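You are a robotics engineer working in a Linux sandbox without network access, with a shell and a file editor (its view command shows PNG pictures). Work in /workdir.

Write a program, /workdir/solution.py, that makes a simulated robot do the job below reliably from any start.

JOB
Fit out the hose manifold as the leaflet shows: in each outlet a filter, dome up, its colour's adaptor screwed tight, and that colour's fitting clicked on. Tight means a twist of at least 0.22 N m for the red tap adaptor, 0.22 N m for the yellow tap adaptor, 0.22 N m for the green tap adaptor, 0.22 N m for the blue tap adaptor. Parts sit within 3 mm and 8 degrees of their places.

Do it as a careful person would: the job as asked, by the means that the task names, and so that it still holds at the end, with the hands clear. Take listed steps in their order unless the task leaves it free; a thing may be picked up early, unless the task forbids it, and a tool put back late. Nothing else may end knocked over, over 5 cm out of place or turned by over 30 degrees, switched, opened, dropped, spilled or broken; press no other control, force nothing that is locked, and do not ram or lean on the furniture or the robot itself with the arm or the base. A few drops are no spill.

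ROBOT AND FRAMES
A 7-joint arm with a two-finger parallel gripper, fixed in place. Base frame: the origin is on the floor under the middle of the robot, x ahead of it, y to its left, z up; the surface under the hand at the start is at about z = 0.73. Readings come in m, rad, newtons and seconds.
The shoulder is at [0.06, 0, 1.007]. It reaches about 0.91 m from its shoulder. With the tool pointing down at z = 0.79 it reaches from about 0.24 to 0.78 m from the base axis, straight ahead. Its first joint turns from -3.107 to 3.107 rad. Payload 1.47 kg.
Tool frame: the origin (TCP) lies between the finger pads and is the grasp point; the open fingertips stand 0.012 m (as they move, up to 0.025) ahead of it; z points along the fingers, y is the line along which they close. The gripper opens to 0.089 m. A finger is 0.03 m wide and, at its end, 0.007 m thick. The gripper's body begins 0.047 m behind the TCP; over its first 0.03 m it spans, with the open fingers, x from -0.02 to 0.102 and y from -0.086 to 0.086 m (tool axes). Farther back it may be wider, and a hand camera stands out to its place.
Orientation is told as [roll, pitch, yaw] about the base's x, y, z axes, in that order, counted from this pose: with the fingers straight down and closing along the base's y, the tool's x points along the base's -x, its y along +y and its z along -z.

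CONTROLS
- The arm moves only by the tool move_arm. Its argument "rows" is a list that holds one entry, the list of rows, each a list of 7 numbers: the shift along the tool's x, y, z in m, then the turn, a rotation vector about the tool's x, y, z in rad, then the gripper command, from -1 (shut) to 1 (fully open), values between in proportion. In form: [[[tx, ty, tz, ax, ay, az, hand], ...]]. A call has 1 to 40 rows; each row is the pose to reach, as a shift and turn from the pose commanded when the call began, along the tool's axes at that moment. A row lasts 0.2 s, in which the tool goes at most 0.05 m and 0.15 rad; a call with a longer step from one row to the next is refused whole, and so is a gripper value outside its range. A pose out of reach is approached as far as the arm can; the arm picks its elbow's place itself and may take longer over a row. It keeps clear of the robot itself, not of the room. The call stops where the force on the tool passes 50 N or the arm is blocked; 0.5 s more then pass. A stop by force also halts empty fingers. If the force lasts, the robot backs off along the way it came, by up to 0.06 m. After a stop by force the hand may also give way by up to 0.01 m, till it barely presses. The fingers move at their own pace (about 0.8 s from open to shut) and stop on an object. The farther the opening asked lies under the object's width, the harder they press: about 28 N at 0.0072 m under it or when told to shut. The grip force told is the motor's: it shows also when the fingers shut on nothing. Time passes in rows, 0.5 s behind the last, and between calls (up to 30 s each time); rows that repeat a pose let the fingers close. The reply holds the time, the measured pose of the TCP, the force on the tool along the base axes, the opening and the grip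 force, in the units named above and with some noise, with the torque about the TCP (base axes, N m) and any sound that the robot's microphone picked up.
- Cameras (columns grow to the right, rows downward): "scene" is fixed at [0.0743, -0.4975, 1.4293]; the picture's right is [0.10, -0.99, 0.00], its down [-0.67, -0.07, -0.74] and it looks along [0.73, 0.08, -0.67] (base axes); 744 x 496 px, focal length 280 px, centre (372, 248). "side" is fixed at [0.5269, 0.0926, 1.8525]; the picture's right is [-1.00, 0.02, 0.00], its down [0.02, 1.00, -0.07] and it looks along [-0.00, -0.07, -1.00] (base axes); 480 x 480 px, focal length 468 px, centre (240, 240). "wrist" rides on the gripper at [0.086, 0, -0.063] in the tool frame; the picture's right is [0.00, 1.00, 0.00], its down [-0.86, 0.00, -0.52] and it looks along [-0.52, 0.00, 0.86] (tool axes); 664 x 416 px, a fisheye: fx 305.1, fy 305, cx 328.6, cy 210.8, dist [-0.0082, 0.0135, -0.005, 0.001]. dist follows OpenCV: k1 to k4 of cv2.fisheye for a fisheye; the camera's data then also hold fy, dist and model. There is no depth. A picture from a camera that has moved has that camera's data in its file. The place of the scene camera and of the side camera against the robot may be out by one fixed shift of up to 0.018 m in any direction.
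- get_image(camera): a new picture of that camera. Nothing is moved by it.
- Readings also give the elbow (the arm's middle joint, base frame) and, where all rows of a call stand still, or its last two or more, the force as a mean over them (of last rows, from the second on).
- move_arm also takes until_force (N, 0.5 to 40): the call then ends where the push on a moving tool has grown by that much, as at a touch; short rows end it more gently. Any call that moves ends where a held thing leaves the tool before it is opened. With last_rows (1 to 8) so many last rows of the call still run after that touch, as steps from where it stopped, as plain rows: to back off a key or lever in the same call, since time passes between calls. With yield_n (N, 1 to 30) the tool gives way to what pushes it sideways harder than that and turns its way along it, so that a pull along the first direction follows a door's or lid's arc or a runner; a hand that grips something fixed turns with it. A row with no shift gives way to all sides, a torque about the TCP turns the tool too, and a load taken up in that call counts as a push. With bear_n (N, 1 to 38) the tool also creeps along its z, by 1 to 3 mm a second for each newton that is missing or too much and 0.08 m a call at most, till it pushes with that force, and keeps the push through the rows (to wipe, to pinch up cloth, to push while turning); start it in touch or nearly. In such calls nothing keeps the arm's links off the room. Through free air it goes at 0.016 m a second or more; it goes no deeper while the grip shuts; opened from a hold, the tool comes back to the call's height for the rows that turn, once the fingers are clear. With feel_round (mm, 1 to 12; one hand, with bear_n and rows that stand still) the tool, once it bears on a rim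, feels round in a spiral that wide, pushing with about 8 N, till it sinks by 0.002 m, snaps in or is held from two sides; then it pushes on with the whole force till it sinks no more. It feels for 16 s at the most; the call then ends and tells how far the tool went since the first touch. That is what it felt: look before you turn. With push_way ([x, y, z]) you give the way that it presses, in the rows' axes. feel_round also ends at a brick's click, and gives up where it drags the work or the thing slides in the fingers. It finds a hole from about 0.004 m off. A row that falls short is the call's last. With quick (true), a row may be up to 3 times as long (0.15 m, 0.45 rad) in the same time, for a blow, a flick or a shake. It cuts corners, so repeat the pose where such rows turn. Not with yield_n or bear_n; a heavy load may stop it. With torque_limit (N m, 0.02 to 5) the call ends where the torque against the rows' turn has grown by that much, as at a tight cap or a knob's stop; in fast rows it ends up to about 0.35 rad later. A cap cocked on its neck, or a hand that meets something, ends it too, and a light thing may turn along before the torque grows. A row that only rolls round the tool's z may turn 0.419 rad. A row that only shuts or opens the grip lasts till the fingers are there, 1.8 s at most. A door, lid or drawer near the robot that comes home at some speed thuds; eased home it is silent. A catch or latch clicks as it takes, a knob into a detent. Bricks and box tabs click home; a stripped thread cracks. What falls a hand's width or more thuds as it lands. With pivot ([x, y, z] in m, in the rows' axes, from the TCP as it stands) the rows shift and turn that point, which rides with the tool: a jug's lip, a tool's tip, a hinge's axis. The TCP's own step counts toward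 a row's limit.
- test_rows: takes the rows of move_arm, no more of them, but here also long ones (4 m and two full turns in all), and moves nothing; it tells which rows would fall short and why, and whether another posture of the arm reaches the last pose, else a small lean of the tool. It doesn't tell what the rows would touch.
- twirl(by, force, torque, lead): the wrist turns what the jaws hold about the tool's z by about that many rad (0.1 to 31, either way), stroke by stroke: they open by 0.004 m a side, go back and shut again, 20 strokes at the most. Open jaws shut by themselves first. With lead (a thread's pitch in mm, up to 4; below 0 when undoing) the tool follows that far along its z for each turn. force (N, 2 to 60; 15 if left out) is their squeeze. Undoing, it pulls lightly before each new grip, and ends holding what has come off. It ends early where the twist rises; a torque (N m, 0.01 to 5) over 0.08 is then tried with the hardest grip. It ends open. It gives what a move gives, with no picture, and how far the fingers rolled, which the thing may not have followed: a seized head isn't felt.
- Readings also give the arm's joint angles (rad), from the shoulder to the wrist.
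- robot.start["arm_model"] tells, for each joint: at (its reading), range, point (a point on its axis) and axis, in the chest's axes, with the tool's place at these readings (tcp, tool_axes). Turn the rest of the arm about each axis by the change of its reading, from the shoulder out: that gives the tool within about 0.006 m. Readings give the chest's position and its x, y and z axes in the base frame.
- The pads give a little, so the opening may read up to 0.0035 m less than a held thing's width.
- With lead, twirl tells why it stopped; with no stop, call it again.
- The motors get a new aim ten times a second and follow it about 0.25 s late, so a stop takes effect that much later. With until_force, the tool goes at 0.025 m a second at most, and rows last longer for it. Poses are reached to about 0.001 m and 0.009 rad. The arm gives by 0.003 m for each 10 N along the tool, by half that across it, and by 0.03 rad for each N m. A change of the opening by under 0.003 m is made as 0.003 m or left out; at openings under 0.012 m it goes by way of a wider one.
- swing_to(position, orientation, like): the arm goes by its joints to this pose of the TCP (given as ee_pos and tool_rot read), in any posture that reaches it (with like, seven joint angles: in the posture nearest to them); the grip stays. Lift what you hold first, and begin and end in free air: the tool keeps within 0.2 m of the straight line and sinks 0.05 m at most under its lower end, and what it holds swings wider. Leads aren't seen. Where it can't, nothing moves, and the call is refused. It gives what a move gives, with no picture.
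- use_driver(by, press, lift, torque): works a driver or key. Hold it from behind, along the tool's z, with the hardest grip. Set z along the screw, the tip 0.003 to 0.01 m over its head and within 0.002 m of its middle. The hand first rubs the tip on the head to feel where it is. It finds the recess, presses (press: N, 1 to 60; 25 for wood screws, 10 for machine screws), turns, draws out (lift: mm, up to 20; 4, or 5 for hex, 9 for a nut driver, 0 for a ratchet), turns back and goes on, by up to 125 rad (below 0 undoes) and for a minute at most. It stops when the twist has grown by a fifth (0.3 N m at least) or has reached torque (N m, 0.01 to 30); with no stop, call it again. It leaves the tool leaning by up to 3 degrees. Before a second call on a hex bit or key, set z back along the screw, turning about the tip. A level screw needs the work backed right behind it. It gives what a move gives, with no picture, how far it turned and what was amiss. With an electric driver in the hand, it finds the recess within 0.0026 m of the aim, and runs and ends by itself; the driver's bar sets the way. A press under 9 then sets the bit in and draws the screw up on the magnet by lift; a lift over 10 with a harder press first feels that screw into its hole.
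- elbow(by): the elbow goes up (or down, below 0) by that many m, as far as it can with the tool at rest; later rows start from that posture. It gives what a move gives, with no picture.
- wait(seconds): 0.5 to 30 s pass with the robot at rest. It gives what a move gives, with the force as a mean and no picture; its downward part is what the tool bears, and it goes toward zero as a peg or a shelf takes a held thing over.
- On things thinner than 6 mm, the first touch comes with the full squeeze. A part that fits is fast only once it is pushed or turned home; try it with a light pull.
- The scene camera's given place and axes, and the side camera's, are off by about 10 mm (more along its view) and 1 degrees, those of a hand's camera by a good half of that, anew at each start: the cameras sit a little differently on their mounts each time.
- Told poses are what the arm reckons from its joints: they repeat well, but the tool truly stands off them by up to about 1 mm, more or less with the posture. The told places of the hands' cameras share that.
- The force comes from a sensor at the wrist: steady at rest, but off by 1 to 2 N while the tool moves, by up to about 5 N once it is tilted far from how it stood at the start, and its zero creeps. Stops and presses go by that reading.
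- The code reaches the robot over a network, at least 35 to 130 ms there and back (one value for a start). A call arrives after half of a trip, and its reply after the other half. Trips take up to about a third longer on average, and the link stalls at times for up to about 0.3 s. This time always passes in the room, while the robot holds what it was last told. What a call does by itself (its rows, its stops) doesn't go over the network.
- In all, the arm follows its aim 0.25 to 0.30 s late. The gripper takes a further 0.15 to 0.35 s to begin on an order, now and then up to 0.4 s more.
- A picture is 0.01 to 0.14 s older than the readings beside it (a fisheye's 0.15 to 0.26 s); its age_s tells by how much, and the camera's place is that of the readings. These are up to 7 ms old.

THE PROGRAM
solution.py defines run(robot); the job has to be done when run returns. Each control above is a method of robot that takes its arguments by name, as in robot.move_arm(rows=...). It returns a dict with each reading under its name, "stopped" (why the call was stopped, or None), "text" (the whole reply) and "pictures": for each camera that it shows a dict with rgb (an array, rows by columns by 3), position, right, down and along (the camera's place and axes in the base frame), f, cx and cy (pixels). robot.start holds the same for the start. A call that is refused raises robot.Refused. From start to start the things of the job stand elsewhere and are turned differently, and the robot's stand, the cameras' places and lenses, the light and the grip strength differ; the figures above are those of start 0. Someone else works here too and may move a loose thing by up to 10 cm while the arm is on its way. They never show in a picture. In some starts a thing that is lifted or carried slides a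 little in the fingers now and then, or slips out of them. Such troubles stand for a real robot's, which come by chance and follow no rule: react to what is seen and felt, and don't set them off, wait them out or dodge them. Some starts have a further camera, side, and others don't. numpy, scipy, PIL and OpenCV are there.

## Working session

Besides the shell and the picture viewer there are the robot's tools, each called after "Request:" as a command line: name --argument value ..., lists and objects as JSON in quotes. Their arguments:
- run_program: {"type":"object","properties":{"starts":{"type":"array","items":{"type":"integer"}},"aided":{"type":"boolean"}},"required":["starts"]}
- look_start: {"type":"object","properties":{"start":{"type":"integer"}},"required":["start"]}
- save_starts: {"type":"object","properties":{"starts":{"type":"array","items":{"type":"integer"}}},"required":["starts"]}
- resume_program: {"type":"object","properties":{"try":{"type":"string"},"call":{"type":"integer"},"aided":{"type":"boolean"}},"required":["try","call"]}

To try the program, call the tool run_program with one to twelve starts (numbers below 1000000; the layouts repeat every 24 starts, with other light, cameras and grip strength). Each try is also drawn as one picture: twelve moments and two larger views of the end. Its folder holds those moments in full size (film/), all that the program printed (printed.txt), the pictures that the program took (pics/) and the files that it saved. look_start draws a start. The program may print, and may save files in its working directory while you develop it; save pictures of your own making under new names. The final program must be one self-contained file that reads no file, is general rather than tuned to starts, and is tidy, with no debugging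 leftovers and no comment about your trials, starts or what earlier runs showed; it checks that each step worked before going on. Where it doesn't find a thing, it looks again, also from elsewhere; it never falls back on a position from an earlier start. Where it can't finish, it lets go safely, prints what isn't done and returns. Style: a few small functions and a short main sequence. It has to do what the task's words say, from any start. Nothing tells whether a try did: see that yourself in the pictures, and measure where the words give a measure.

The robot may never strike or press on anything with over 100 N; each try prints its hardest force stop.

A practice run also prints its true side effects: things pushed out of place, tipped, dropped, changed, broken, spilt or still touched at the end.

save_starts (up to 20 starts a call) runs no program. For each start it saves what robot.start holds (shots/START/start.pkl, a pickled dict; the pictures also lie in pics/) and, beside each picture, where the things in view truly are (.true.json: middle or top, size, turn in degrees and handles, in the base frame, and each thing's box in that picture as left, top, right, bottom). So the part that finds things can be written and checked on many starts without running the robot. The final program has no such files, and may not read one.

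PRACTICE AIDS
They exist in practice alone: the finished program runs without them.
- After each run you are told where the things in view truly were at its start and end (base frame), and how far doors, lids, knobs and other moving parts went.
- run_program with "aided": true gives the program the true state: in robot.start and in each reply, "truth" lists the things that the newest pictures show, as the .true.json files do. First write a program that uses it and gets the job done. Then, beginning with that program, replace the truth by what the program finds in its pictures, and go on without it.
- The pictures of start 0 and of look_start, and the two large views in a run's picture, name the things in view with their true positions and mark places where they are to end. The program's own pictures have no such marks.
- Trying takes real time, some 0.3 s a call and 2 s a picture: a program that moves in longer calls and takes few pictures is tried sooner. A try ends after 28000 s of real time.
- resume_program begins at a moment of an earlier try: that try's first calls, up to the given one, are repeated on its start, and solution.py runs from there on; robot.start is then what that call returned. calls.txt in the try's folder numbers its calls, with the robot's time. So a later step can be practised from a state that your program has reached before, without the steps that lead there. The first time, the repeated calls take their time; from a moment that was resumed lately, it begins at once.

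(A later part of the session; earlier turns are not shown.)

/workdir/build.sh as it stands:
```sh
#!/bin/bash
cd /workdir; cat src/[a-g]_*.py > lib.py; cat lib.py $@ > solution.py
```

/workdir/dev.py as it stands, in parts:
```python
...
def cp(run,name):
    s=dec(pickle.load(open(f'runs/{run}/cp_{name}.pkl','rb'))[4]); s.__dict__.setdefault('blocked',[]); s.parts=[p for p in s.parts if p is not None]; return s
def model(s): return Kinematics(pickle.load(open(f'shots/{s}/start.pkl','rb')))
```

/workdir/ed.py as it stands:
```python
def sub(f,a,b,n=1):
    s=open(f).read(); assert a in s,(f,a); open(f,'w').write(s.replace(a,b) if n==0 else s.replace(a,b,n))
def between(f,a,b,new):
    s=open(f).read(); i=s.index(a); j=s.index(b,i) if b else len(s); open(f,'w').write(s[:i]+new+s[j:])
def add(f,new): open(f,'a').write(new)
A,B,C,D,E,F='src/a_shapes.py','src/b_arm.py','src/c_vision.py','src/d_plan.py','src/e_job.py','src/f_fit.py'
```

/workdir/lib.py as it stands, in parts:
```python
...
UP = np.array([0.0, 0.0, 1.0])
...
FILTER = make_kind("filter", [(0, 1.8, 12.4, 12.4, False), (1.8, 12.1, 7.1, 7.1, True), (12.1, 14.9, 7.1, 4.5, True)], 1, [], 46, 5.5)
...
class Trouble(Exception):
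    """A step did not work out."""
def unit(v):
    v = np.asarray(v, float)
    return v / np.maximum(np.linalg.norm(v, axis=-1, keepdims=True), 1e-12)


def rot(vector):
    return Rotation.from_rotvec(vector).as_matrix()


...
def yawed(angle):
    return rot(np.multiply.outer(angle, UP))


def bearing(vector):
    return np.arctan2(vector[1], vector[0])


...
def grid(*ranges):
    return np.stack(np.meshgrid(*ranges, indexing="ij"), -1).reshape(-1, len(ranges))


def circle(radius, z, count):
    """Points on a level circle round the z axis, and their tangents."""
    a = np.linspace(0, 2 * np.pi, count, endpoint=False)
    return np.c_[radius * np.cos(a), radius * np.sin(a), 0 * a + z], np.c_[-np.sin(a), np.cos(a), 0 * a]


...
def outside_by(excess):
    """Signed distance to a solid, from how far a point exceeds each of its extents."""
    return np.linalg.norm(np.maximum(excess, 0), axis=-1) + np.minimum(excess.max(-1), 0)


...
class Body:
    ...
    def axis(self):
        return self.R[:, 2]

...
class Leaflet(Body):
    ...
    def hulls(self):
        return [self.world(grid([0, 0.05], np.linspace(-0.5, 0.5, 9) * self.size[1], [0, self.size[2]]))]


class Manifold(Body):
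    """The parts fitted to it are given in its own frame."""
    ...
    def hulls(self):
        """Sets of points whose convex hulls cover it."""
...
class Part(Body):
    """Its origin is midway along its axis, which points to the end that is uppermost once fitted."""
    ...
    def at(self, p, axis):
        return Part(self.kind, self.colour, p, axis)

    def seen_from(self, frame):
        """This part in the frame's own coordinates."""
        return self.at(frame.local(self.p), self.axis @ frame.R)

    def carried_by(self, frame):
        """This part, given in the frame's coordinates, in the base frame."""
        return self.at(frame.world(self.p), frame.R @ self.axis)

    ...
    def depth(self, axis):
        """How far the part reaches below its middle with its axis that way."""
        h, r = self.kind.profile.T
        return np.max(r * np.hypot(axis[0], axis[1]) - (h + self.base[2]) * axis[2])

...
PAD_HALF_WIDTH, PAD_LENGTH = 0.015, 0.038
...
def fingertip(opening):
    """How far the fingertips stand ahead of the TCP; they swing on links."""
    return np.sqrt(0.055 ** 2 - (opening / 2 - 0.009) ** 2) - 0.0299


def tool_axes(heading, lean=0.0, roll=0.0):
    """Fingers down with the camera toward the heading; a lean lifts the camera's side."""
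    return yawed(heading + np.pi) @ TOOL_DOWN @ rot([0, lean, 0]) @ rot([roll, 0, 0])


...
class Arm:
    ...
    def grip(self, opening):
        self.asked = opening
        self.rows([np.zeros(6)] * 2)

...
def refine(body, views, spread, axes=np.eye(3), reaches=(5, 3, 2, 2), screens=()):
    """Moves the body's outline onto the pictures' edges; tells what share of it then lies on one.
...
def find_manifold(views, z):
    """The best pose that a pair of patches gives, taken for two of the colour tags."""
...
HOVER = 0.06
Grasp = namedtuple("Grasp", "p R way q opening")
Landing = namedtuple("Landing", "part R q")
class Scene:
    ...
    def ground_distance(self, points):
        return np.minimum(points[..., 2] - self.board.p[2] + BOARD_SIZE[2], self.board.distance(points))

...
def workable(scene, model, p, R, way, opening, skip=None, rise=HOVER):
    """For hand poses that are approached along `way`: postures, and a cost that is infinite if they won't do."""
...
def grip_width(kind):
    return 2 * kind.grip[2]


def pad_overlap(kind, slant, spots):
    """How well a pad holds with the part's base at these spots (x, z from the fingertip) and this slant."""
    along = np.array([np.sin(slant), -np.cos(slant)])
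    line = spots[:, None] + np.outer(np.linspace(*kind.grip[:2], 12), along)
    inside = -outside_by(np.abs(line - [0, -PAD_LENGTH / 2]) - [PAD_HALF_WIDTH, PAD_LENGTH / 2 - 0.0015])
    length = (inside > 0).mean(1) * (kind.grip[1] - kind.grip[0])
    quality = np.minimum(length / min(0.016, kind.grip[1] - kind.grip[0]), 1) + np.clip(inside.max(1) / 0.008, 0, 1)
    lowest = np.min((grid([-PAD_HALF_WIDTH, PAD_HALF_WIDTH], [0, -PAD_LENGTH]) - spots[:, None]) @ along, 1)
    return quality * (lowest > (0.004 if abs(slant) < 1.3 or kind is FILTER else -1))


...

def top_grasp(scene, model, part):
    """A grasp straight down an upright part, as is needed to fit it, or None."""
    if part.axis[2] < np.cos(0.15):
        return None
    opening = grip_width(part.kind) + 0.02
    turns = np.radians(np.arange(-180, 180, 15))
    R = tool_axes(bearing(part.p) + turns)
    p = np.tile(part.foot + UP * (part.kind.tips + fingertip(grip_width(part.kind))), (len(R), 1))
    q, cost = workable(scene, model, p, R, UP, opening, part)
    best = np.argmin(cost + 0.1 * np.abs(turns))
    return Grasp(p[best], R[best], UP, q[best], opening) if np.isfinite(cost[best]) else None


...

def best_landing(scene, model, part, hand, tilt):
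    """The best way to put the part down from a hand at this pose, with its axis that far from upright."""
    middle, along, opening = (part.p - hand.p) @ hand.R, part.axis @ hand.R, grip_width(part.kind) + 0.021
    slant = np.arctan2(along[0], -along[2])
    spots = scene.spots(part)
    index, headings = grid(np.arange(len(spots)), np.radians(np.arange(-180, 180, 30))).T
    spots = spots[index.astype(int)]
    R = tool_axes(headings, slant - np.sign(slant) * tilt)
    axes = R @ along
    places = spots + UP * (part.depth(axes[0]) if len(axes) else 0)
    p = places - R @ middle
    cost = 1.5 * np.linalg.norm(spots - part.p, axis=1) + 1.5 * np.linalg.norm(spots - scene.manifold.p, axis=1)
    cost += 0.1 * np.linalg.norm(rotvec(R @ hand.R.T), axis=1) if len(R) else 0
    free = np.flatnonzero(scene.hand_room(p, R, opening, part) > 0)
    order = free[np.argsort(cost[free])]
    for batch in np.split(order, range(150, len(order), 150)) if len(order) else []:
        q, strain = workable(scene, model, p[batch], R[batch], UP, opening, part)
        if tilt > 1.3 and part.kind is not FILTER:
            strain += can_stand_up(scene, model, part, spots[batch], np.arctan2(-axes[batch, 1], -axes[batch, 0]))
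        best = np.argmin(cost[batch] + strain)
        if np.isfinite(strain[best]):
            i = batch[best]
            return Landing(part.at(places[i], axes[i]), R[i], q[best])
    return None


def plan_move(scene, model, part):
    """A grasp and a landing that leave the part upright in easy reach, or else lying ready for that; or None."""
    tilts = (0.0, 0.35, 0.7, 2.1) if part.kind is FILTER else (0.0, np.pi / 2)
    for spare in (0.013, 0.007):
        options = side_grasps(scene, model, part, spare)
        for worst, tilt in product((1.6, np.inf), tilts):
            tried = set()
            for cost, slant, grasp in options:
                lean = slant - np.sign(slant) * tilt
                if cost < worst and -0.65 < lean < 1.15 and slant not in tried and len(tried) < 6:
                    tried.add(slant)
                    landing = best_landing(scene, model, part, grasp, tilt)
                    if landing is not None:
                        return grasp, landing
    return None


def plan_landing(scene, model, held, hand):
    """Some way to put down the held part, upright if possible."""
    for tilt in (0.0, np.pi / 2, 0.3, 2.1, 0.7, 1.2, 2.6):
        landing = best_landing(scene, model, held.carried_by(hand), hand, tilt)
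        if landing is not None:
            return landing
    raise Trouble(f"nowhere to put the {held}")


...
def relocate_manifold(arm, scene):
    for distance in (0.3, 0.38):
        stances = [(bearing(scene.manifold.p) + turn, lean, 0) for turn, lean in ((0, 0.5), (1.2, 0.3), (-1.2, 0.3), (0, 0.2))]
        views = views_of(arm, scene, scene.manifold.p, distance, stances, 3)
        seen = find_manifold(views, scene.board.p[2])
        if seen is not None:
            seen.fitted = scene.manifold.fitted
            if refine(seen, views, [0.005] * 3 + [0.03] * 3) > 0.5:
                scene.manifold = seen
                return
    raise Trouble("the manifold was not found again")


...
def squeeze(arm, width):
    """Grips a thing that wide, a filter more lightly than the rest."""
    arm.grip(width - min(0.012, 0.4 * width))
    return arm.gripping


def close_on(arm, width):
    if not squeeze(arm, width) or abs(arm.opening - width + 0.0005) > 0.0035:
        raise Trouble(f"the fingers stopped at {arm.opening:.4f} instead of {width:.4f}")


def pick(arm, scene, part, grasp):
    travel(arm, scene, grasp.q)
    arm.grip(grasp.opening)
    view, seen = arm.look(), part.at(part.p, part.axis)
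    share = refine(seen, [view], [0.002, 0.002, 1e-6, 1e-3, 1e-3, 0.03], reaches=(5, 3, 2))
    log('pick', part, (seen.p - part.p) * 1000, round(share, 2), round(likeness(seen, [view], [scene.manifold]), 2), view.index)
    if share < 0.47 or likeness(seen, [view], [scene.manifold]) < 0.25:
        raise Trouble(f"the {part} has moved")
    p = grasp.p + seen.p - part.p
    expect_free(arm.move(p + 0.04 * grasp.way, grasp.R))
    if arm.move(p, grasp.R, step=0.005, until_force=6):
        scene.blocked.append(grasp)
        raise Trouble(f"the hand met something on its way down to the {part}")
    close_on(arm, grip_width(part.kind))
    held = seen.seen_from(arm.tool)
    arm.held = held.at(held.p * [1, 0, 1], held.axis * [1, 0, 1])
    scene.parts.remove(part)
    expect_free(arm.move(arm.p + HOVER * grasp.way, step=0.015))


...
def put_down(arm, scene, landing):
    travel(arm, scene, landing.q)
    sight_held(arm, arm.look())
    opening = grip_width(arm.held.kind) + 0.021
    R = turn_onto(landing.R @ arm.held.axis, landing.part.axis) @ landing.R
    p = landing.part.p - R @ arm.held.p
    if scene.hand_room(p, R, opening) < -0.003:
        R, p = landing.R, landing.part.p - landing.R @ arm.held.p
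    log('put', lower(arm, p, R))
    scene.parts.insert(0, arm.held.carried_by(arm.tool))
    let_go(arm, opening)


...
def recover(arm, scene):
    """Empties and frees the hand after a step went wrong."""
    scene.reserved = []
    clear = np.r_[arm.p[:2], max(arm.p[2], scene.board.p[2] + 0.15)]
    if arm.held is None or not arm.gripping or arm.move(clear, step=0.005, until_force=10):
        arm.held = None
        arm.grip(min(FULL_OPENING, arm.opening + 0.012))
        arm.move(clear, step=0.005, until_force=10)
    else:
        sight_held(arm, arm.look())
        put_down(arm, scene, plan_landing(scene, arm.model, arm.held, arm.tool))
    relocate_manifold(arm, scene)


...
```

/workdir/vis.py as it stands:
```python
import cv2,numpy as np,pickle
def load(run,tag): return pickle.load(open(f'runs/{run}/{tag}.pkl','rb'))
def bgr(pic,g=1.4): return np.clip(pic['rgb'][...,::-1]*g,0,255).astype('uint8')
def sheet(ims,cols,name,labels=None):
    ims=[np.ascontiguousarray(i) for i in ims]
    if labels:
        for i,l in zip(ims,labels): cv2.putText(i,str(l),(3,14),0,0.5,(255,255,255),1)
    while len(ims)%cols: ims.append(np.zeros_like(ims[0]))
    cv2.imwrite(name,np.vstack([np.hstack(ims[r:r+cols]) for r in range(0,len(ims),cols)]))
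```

View /workdir/v/a.png

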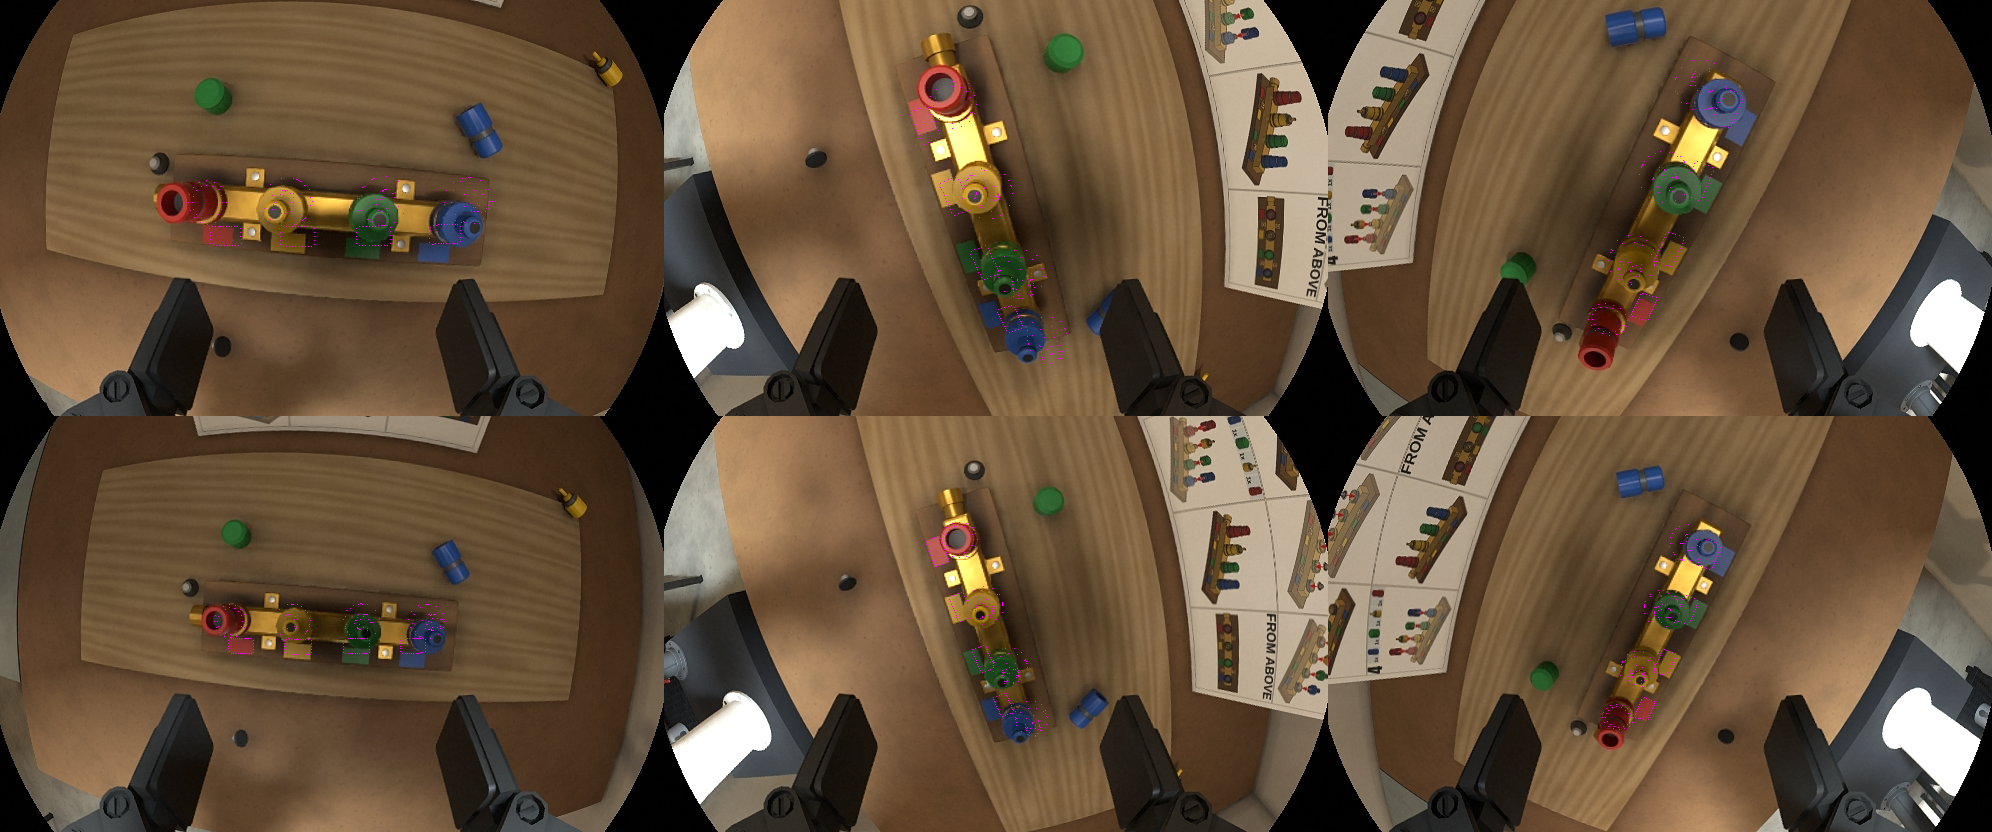

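```bash
cd /workdir && cp lib.py lib_old.py && cat > e.py <<'E'
from ed import *
sub(D,'"p R way q opening")','"p R way q width opening")')
between(D,"def pad_overlap(","def top_grasp(",'''def pad_cover(spots, span):
    """How well (0 to 2) a pad holds each line of contact that is `span` long; its points count from the fingertip."""
    inside = -outside_by(np.abs(spots[..., ::2] - [0, -PAD_LENGTH / 2]) - [PAD_HALF_WIDTH, PAD_LENGTH / 2 - 0.0015])
    return np.minimum((inside > 0).mean(1) * max(1, span / 0.016), 1) + np.clip(inside.max(1) / 0.008, 0, 1)


def grasps_on(scene, model, part, stances, line, width, opening):
    """Costs and grasps that cover a line of contact, for hand axes and how far above its foot the pads must stay."""
    spots = grid(np.linspace(-0.014, 0.014, 15), [0], np.r_[-20:-8:2, -8:7] / 1000)
    tips = grid([-PAD_HALF_WIDTH, PAD_HALF_WIDTH], np.array([-1, 1]) * (opening / 2 + 0.007), [fingertip(opening - 0.008)])
    pad = grid([-PAD_HALF_WIDTH, PAD_HALF_WIDTH], [0], fingertip(width) - np.array([0, PAD_LENGTH]))
    found = []
    for R, above_foot in stances:
        p = line.mean(0) - (spots + UP * fingertip(width)) @ R.T
        score = pad_cover(spots[:, None] + (line - line.mean(0)) @ R, np.linalg.norm(line[-1] - line[0])) - 10 * np.abs(spots[:, 0])
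        score *= ((p[:, None] + pad @ R.T - part.foot) @ part.axis).min(1) > above_foot
        score *= scene.ground_distance(p[:, None] + tips @ R.T).min(1) > (0.003 if opening > width + 0.01 else 0.0022)
        if score.max() > 0.9:
            found.append((p[score.argmax()], R, 2 - score.max() + 1.5 * abs(R[2, 1]) + 0.5 * (1 + R[2, 2])))
    if not found:
        return []
    p, R, cost = map(np.array, zip(*found))
    way = unit(UP - R[:, :, 1] * R[:, 2:, 1] - 0.6 * R[:, :, 2])
    q, strain = workable(scene, model, p, R, way, opening, part)
    return [(cost[i] + strain[i], Grasp(p[i], R[i], way[i], q[i], width, opening)) for i in np.flatnonzero(np.isfinite(strain))]


def side_grasps(scene, model, part, spare):
    """Grasps across the part's grip; a filter that has fallen over is taken by its ring."""
    by_dome = part.kind is FILTER and part.axis[2] > 0.3
    low, high, radius = part.kind.sections[0][:3] if part.kind is FILTER and not by_dome else part.kind.grip[:3]
    upper = unit(UP - part.axis * part.axis[2] + 1e-6 * part.R[:, 0])
    across = rot(np.outer(np.radians(np.arange(0, 360, 10)), part.axis)) @ np.cross(upper, part.axis)
    stances = []
    for slant, y in product(np.radians(np.r_[-165:-70:15, -70:71:5, 75:166:15]), across[np.abs(across[:, 2]) < 0.55]):
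        along = np.array([np.sin(slant), 0, -np.cos(slant)])
        R = np.c_[part.axis, y, np.cross(part.axis, y)] @ np.array([along, [0, 1, 0], np.cross(along, [0, 1, 0])])
        if R[2, 2] < -0.3:
            stances.append((R, 0.004 if by_dome or abs(slant) < 1.3 and high > 0.004 else -1))
    line = part.foot + np.outer(np.linspace(low, high, 12), part.axis)
    return grasps_on(scene, model, part, stances, line, 2 * radius, 2 * radius + spare + 0.005 * by_dome)


def end_grasps(scene, model, part, spare):
    """Grasps from end to end of a lying part."""
    if abs(part.axis[2]) > 0.6:
        return []
    points = part.hulls()[0]
    along = points @ unit(part.axis * [1, 1, 0])
    ends = [points[np.abs(along - extreme) < 0.002].mean(0) for extreme in (along.min(), along.max())]
    stances = [(tool_axes(bearing(part.axis) + turn, lean), -1) for turn, lean in grid([-np.pi / 2, np.pi / 2], np.arange(-0.6, 1.1, 0.15))]
    return grasps_on(scene, model, part, stances, np.mean(ends, 0)[None], np.ptp(along), np.ptp(along) + spare)


''')
sub(D,'''    opening = grip_width(part.kind) + 0.02
    turns''','''    width = grip_width(part.kind)
    turns''')
sub(D,"fingertip(grip_width(part.kind))), (len(R), 1))\n    q, cost = workable(scene, model, p, R, UP, opening, part)","fingertip(width)), (len(R), 1))\n    q, cost = workable(scene, model, p, R, UP, width + 0.02, part)")
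sub(D,"Grasp(p[best], R[best], UP, q[best], opening)","Grasp(p[best], R[best], UP, q[best], width, width + 0.02)")
between(D,"def best_landing(","    spots = scene.spots(part)",'''def landing_lean(along, tilt):
    """The hand's lean at which a part, with its axis that way in the hand, is tilted that far from upright."""
    slant = np.arctan2(along[0], -along[2])
    return slant - np.sign(slant) * tilt if abs(along[1]) < 0.7 else 0.0


def best_landing(scene, model, part, hand, width, tilt):
    """The best way to put the part down from a hand at this pose, with its axis that far from upright."""
    middle, along, opening = (part.p - hand.p) @ hand.R, part.axis @ hand.R, width + 0.021
    drop = 0.01 if part.kind is FILTER and tilt < 1 and width > grip_width(FILTER) + 0.005 else 0.0
''')
between(D,"    index, headings = grid(np.arange(len(spots))","    p = places - R @ middle",'''    if not len(spots):
        return None
    index, headings = grid(np.arange(len(spots)), np.radians(np.arange(-180, 180, 30))).T
    spots = spots[index.astype(int)]
    R = tool_axes(headings, landing_lean(along, tilt))
    axes = R @ along
    places = spots + UP * (part.depth(axes[0]) + drop)
''')
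sub(D," if len(R) else 0\n","\n")
sub(D,"if tilt > 1.3 and part.kind is not FILTER:","if axes[0, 2] < 0.3:")
between(D,"    for spare in (0.013, 0.007):","def plan_landing(",'''    for spare, grasps in product((0.013, 0.007), (side_grasps, end_grasps)):
        options = sorted(grasps(scene, model, part, spare), key=lambda option: option[0])
        for worst, tilt in product((1.6, np.inf), tilts):
            tried = set()
            for cost, grasp in options:
                lean = round(landing_lean(part.axis @ grasp.R, tilt), 2)
                if cost < worst and -0.65 < lean < 1.15 and lean not in tried and len(tried) < 6:
                    tried.add(lean)
                    landing = best_landing(scene, model, part, grasp, grasp.width, tilt)
                    if landing is not None:
                        return grasp, landing
    return None


''')
sub(D,"def plan_landing(scene, model, held, hand):","def plan_landing(scene, model, held, hand, width):")
sub(D,"held.carried_by(hand), hand, tilt)","held.carried_by(hand), hand, width, tilt)")
sub(E,"plan_landing(scene, arm.model, arm.held, arm.tool))","plan_landing(scene, arm.model, arm.held, arm.tool, arm.opening))")
sub(E,'''    """Grips a thing that wide, a filter more lightly than the rest."""
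    arm.grip(width - min(0.012, 0.4 * width))''','''    """Grips a thing that wide, a small one more lightly."""
    arm.grip(width - (0.0057 if width < 0.028 else 0.012))''')
sub(E,"abs(arm.opening - width + 0.0005) > 0.0035:","abs(arm.opening - width + 0.0005) > max(0.0035, 0.1 * width):")
sub(E,'''    close_on(arm, grip_width(part.kind))
    held = seen.seen_from(arm.tool)
    arm.held = held.at(held.p * [1, 0, 1], held.axis * [1, 0, 1])
''','''    close_on(arm, grasp.width)
    held = seen.seen_from(arm.tool)
    arm.held = held.at(held.p * [1, 0, 1], held.axis * [1, 0, 1]) if abs(held.axis[1]) < 0.7 else held
''')
sub(E,"    opening = grip_width(arm.held.kind) + 0.021\n","    opening = arm.opening + 0.021\n")
between(E,"        seen = find_manifold(views, scene.board.p[2])\n        if seen is not None:\n            seen.fitted","    raise Trouble(\"the manifold was not found again\")",'''        guesses = [guess for guess in (scene.manifold, find_manifold(views, scene.board.p[2])) if guess is not None]
        for shift, guess in product(np.vstack([np.zeros(3), circle(0.008, 0, 6)[0]]), guesses):
            seen = Manifold([*(guess.p + shift)[:2], scene.board.p[2]], yawed(bearing(guess.R[:, 0])), scene.manifold.fitted)
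            if views and refine(seen, views, [0.005, 0.005, 0.002, 0.01, 0.01, 0.03], reaches=(8, 5, 3, 2, 2)) > 0.52:
                scene.manifold = seen
                return
''')
E
python e.py && ./build.sh dev_hook.py && cat > t16.py <<'E'
from dev import *
import lib_old
def conv(o,mod):
    if isinstance(o,Kind): return {k.name:k for k in (mod.FILTER,mod.ADAPTOR,mod.COUPLER,mod.REDUCER,mod.END_STOP)}[o.name]
    if isinstance(o,list): return [conv(x,mod) for x in o]
    if isinstance(o,(Body,Scene)):
        n=object.__new__(getattr(mod,type(o).__name__)); n.__dict__.update({k:conv(v,mod) for k,v in o.__dict__.items()}); return n
    return o
for s in (12,14):
    sc=cp(f'007_start{s}','seen'); M=model(s); so=conv(sc,lib_old)
    for part,po in zip(sc.parts,so.parts):
        if top_grasp(sc,M,part) is not None: continue
        t=time.time(); r=plan_move(sc,M,part); t1=time.time(); o=lib_old.plan_move(so,M,po)
        print(s,part,'%.1f %.1f'%(t1-t,time.time()-t1), r and o and (np.abs(r[0].p-o[0].p).max().round(4),np.abs(r[0].R-o[0].R).max().round(3),np.abs(r[1].part.p-o[1].part.p).max().round(3)))
def show(sc,M,part):
    sc.parts.append(part); t=time.time(); r=plan_move(sc,M,part); sc.parts.remove(part)
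    return 'NONE' if r is None else 'w%.0f z%s -> az %.2f lz %s %.1fs'%(r[0].width*1e3,r[0].R[:,2].round(2),r[1].part.axis[2],r[1].R[2,2].round(2),time.time()-t)
sc=cp('023_start15','1'); M=model(15); sc.parts=[p for p in sc.parts if np.linalg.norm(p.p-[0.66,0.146,0.75])>0.01]
for p in ([0.6598,0.1465,0.7502],[0.39,0.147,0.738],[0.77,-0.15,0.7502]):
  for a in np.arange(0,6.2,1.05): print('filter',p,round(a,1),show(sc,M,Part(FILTER,'black',p,[.87*np.cos(a),.87*np.sin(a),-.49])))
E
time python t16.py; grep "inspect green end stop" runs/023_start7/log.txt | tail -1
```

```text
12 yellow adaptor 0.9 0.8 (np.float64(0.0002), np.float64(0.0), np.float64(0.0))
12 red coupler 0.9 0.8 (np.float64(0.0), np.float64(0.0), np.float64(0.0))
12 green adaptor 0.6 0.5 (np.float64(0.0002), np.float64(0.0), np.float64(0.0))
12 blue adaptor 0.6 0.5 (np.float64(0.0002), np.float64(0.0), np.float64(0.0))
12 red adaptor 0.6 0.5 (np.float64(0.0002), np.float64(0.0), np.float64(0.0))
12 yellow reducer 0.6 0.5 (np.float64(0.0002), np.float64(0.0), np.float64(0.0))
12 blue coupler 0.6 0.5 (np.float64(0.0009), np.float64(0.0), np.float64(0.0))
12 filter 0.8 0.6 (np.float64(0.0001), np.float64(0.0), np.float64(0.0))
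14 yellow adaptor 0.8 0.8 (np.float64(0.0002), np.float64(0.0), np.float64(0.0))
14 blue adaptor 0.6 0.5 (np.float64(0.0002), np.float64(0.0), np.float64(0.0))
14 filter 1.2 0.7 (np.float64(0.0001), np.float64(0.0), np.float64(0.0))
14 red coupler 0.6 0.4 (np.float64(0.0), np.float64(0.0), np.float64(0.0))
14 green adaptor 0.5 0.4 (np.float64(0.0002), np.float64(0.0), np.float64(0.0))
14 red adaptor 0.6 0.6 (np.float64(0.0002), np.float64(0.0), np.float64(0.0))
14 blue coupler 0.3 0.3 (np.float64(0.0), np.float64(0.0), np.float64(0.0))
14 yellow reducer 0.3 0.3 (np.float64(0.0002), np.float64(0.0), np.float64(0.0))
filter [0.6598, 0.1465, 0.7502] 0.0 w25 z[ 0.01 -0.   -1.  ] -> az -0.50 lz -1.0 0.5s
filter [0.6598, 0.1465, 0.7502] 1.0 w25 z[ 0.01  0.01 -1.  ] -> az -0.50 lz -1.0 0.6s
filter [0.6598, 0.1465, 0.7502] 2.1 w25 z[ 0.3  -0.81 -0.5 ] -> az 0.76 lz -0.94 0.5s
filter [0.6598, 0.1465, 0.7502] 3.2 w25 z[-0.01 -0.   -1.  ] -> az -0.50 lz -1.0 0.4s
filter [0.6598, 0.1465, 0.7502] 4.2 w25 z[ 0.4   0.71 -0.58] -> az 0.76 lz -0.91 0.5s
filter [0.6598, 0.1465, 0.7502] 5.2 w25 z[ 0.01 -0.01 -1.  ] -> az -0.50 lz -1.0 0.6s
filter [0.39, 0.147, 0.738] 0.0 w25 z[ 0.01 -0.   -1.  ] -> az -0.50 lz -1.0 0.6s
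filter [0.39, 0.147, 0.738] 1.0 w25 z[-0.4  -0.71 -0.58] -> az 0.76 lz -0.91 0.6s
filter [0.39, 0.147, 0.738] 2.1 w25 z[ 0.41 -0.7  -0.58] -> az 0.76 lz -0.91 0.6s
filter [0.39, 0.147, 0.738] 3.2 w25 z[-0.01 -0.   -1.  ] -> az -0.50 lz -1.0 0.7s
filter [0.39, 0.147, 0.738] 4.2 w25 z[-0.01 -0.01 -1.  ] -> az -0.50 lz -1.0 0.8s
filter [0.39, 0.147, 0.738] 5.2 w25 z[-0.42  0.7  -0.58] -> az 0.76 lz -0.91 0.6s
filter [0.77, -0.15, 0.7502] 0.0 w25 z[ 0.27 -0.   -0.96] -> az -0.50 lz -0.97 0.5s
filter [0.77, -0.15, 0.7502] 1.0 w25 z[ 0.13  0.23 -0.96] -> az -0.50 lz -0.97 0.5s
filter [0.77, -0.15, 0.7502] 2.1 w25 z[ 0.43 -0.74 -0.51] -> az 0.76 lz -0.94 0.6s
filter [0.77, -0.15, 0.7502] 3.2 w25 z[ 0.81  0.01 -0.58] -> az 0.76 lz -0.91 0.5s
filter [0.77, -0.15, 0.7502] 4.2 w25 z[ 0.4   0.71 -0.58] -> az 0.76 lz -0.91 0.5s
filter [0.77, -0.15, 0.7502] 5.2 w25 z[ 0.14 -0.23 -0.96] -> az -0.50 lz -0.97 0.4s
inspect green end stop 0.89 [0.8081 0.4134 0.7464] [-0.4135 -0.9099  0.033 ] 434
real	0m30.163s
user	0m29.887s
sys	0m0.439s
```

```bash
cd /workdir; ls; wc -l src/*; cat build.sh; cat dev_hook.py
```

```text
base.py
build.sh
dev.py
dev_hook.py
e.py
ed.py
exp1.py
exp2.py
exp3.py
exp4.py
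exp5.py
exp6.py
exp7.py
exp8.py
exp9.py
fit1.py
fit2.py
fit3.py
geo.py
lg.sh
lib.py
lib_old.py
m0.npy
pics
runs
shots
solution.py
src
start0
t1.py
t10.py
t11.py
t12.py
t13.py
t14.py
t15.py
t16.py
t2.py
t3.py
t4.py
t5.py
t6.py
t7.py
t8.py
t9.py
v
vis.py
  290 src/a_shapes.py
  166 src/b_arm.py
  399 src/c_vision.py
  237 src/d_plan.py
  331 src/e_job.py
  209 src/f_fit.py
 1632 total
#!/bin/bash
cd /workdir; cat src/[a-g]_*.py > lib.py; cat lib.py $@ > solution.py


# ---- dev only
import pickle as _pk, time as _time
np.set_printoptions(precision=4, suppress=True, linewidth=160)
_look = Arm.look
_count = [0]
def _logged_look(self):
    v = _look(self)
    _pk.dump(dict(told=(v.told.p, v.told.R), tool=(v.tool.p, v.tool.R), opening=v.opening, mount=v.mount.copy(), balance=v.balance.copy(), q=self.q,
                  jpg=cv2.imencode('.png', v.rgb)[1], focal=v.focal, centre=v.centre, bend=v.bend, t=self.reply['t'], truth=self.reply.get('truth')), open(f'view{_count[0]:03d}.pkl', 'wb'))
    v.index = _count[0]
    _count[0] += 1
    return v
Arm.look = _logged_look

import io as _io
_KINDS = {k.name: k for k in (FILTER, ADAPTOR, COUPLER, REDUCER, END_STOP)}
def _enc(o):
    if isinstance(o, Kind): return ('kind', o.name)
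    if isinstance(o, (Body, Scene)): return ('obj', type(o).__name__, {k: _enc(v) for k, v in o.__dict__.items()})
    if isinstance(o, list): return ('list', [_enc(x) for x in o])
    return ('raw', o)
def _dec(e):
    if e[0] == 'kind': return _KINDS[e[1]]
    if e[0] == 'list': return [_dec(x) for x in e[1]]
    if e[0] == 'raw': return e[1]
    o = object.__new__(globals()[e[1]]); o.__dict__.update({k: _dec(v) for k, v in e[2].items()}); return o
_calls = [0]
_call = Arm.call
_log = open('log.txt', 'w')
def log(*a): print(*a, file=_log, flush=True)
def _logged_call(self, control, aim=None, **a):
    _calls[0] += 1
    r = _call(self, control, aim, **a)
    if control != 'wait':
        extra = {k: v for k, v in a.items() if k not in ('rows', 'position', 'orientation', 'like')}
        log(_calls[0] + _count[0], control, len(a['rows'][0]) if 'rows' in a else '', extra or '', 't', r['t'], np.array(r['ee_pos']), 'w', r['gripper_width'], 'F', np.array(r['ft_force']).round(1), 'g', r['finger_force'], (r['stopped'] or '')[:60], r.get('heard', ''))
    return r
Arm.call = _logged_call
def checkpoint(name, arm, scene):
    _pk.dump((arm.mount, arm.balance, arm.asked, _enc(arm.held), _enc(scene)), open(f'cp_{name}.pkl', 'wb'))
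    log('CHECKPOINT', name, 'call', _calls[0] + _count[0])
def restore(arm, path):
    m, b, arm.asked, h, s = _pk.load(open(path, 'rb')); arm.mount[:] = m; arm.balance[:] = b; arm.held = _dec(h)
    s = _dec(s); s.__dict__.setdefault('unchecked', None); s.__dict__.setdefault('blocked', []); return s
```

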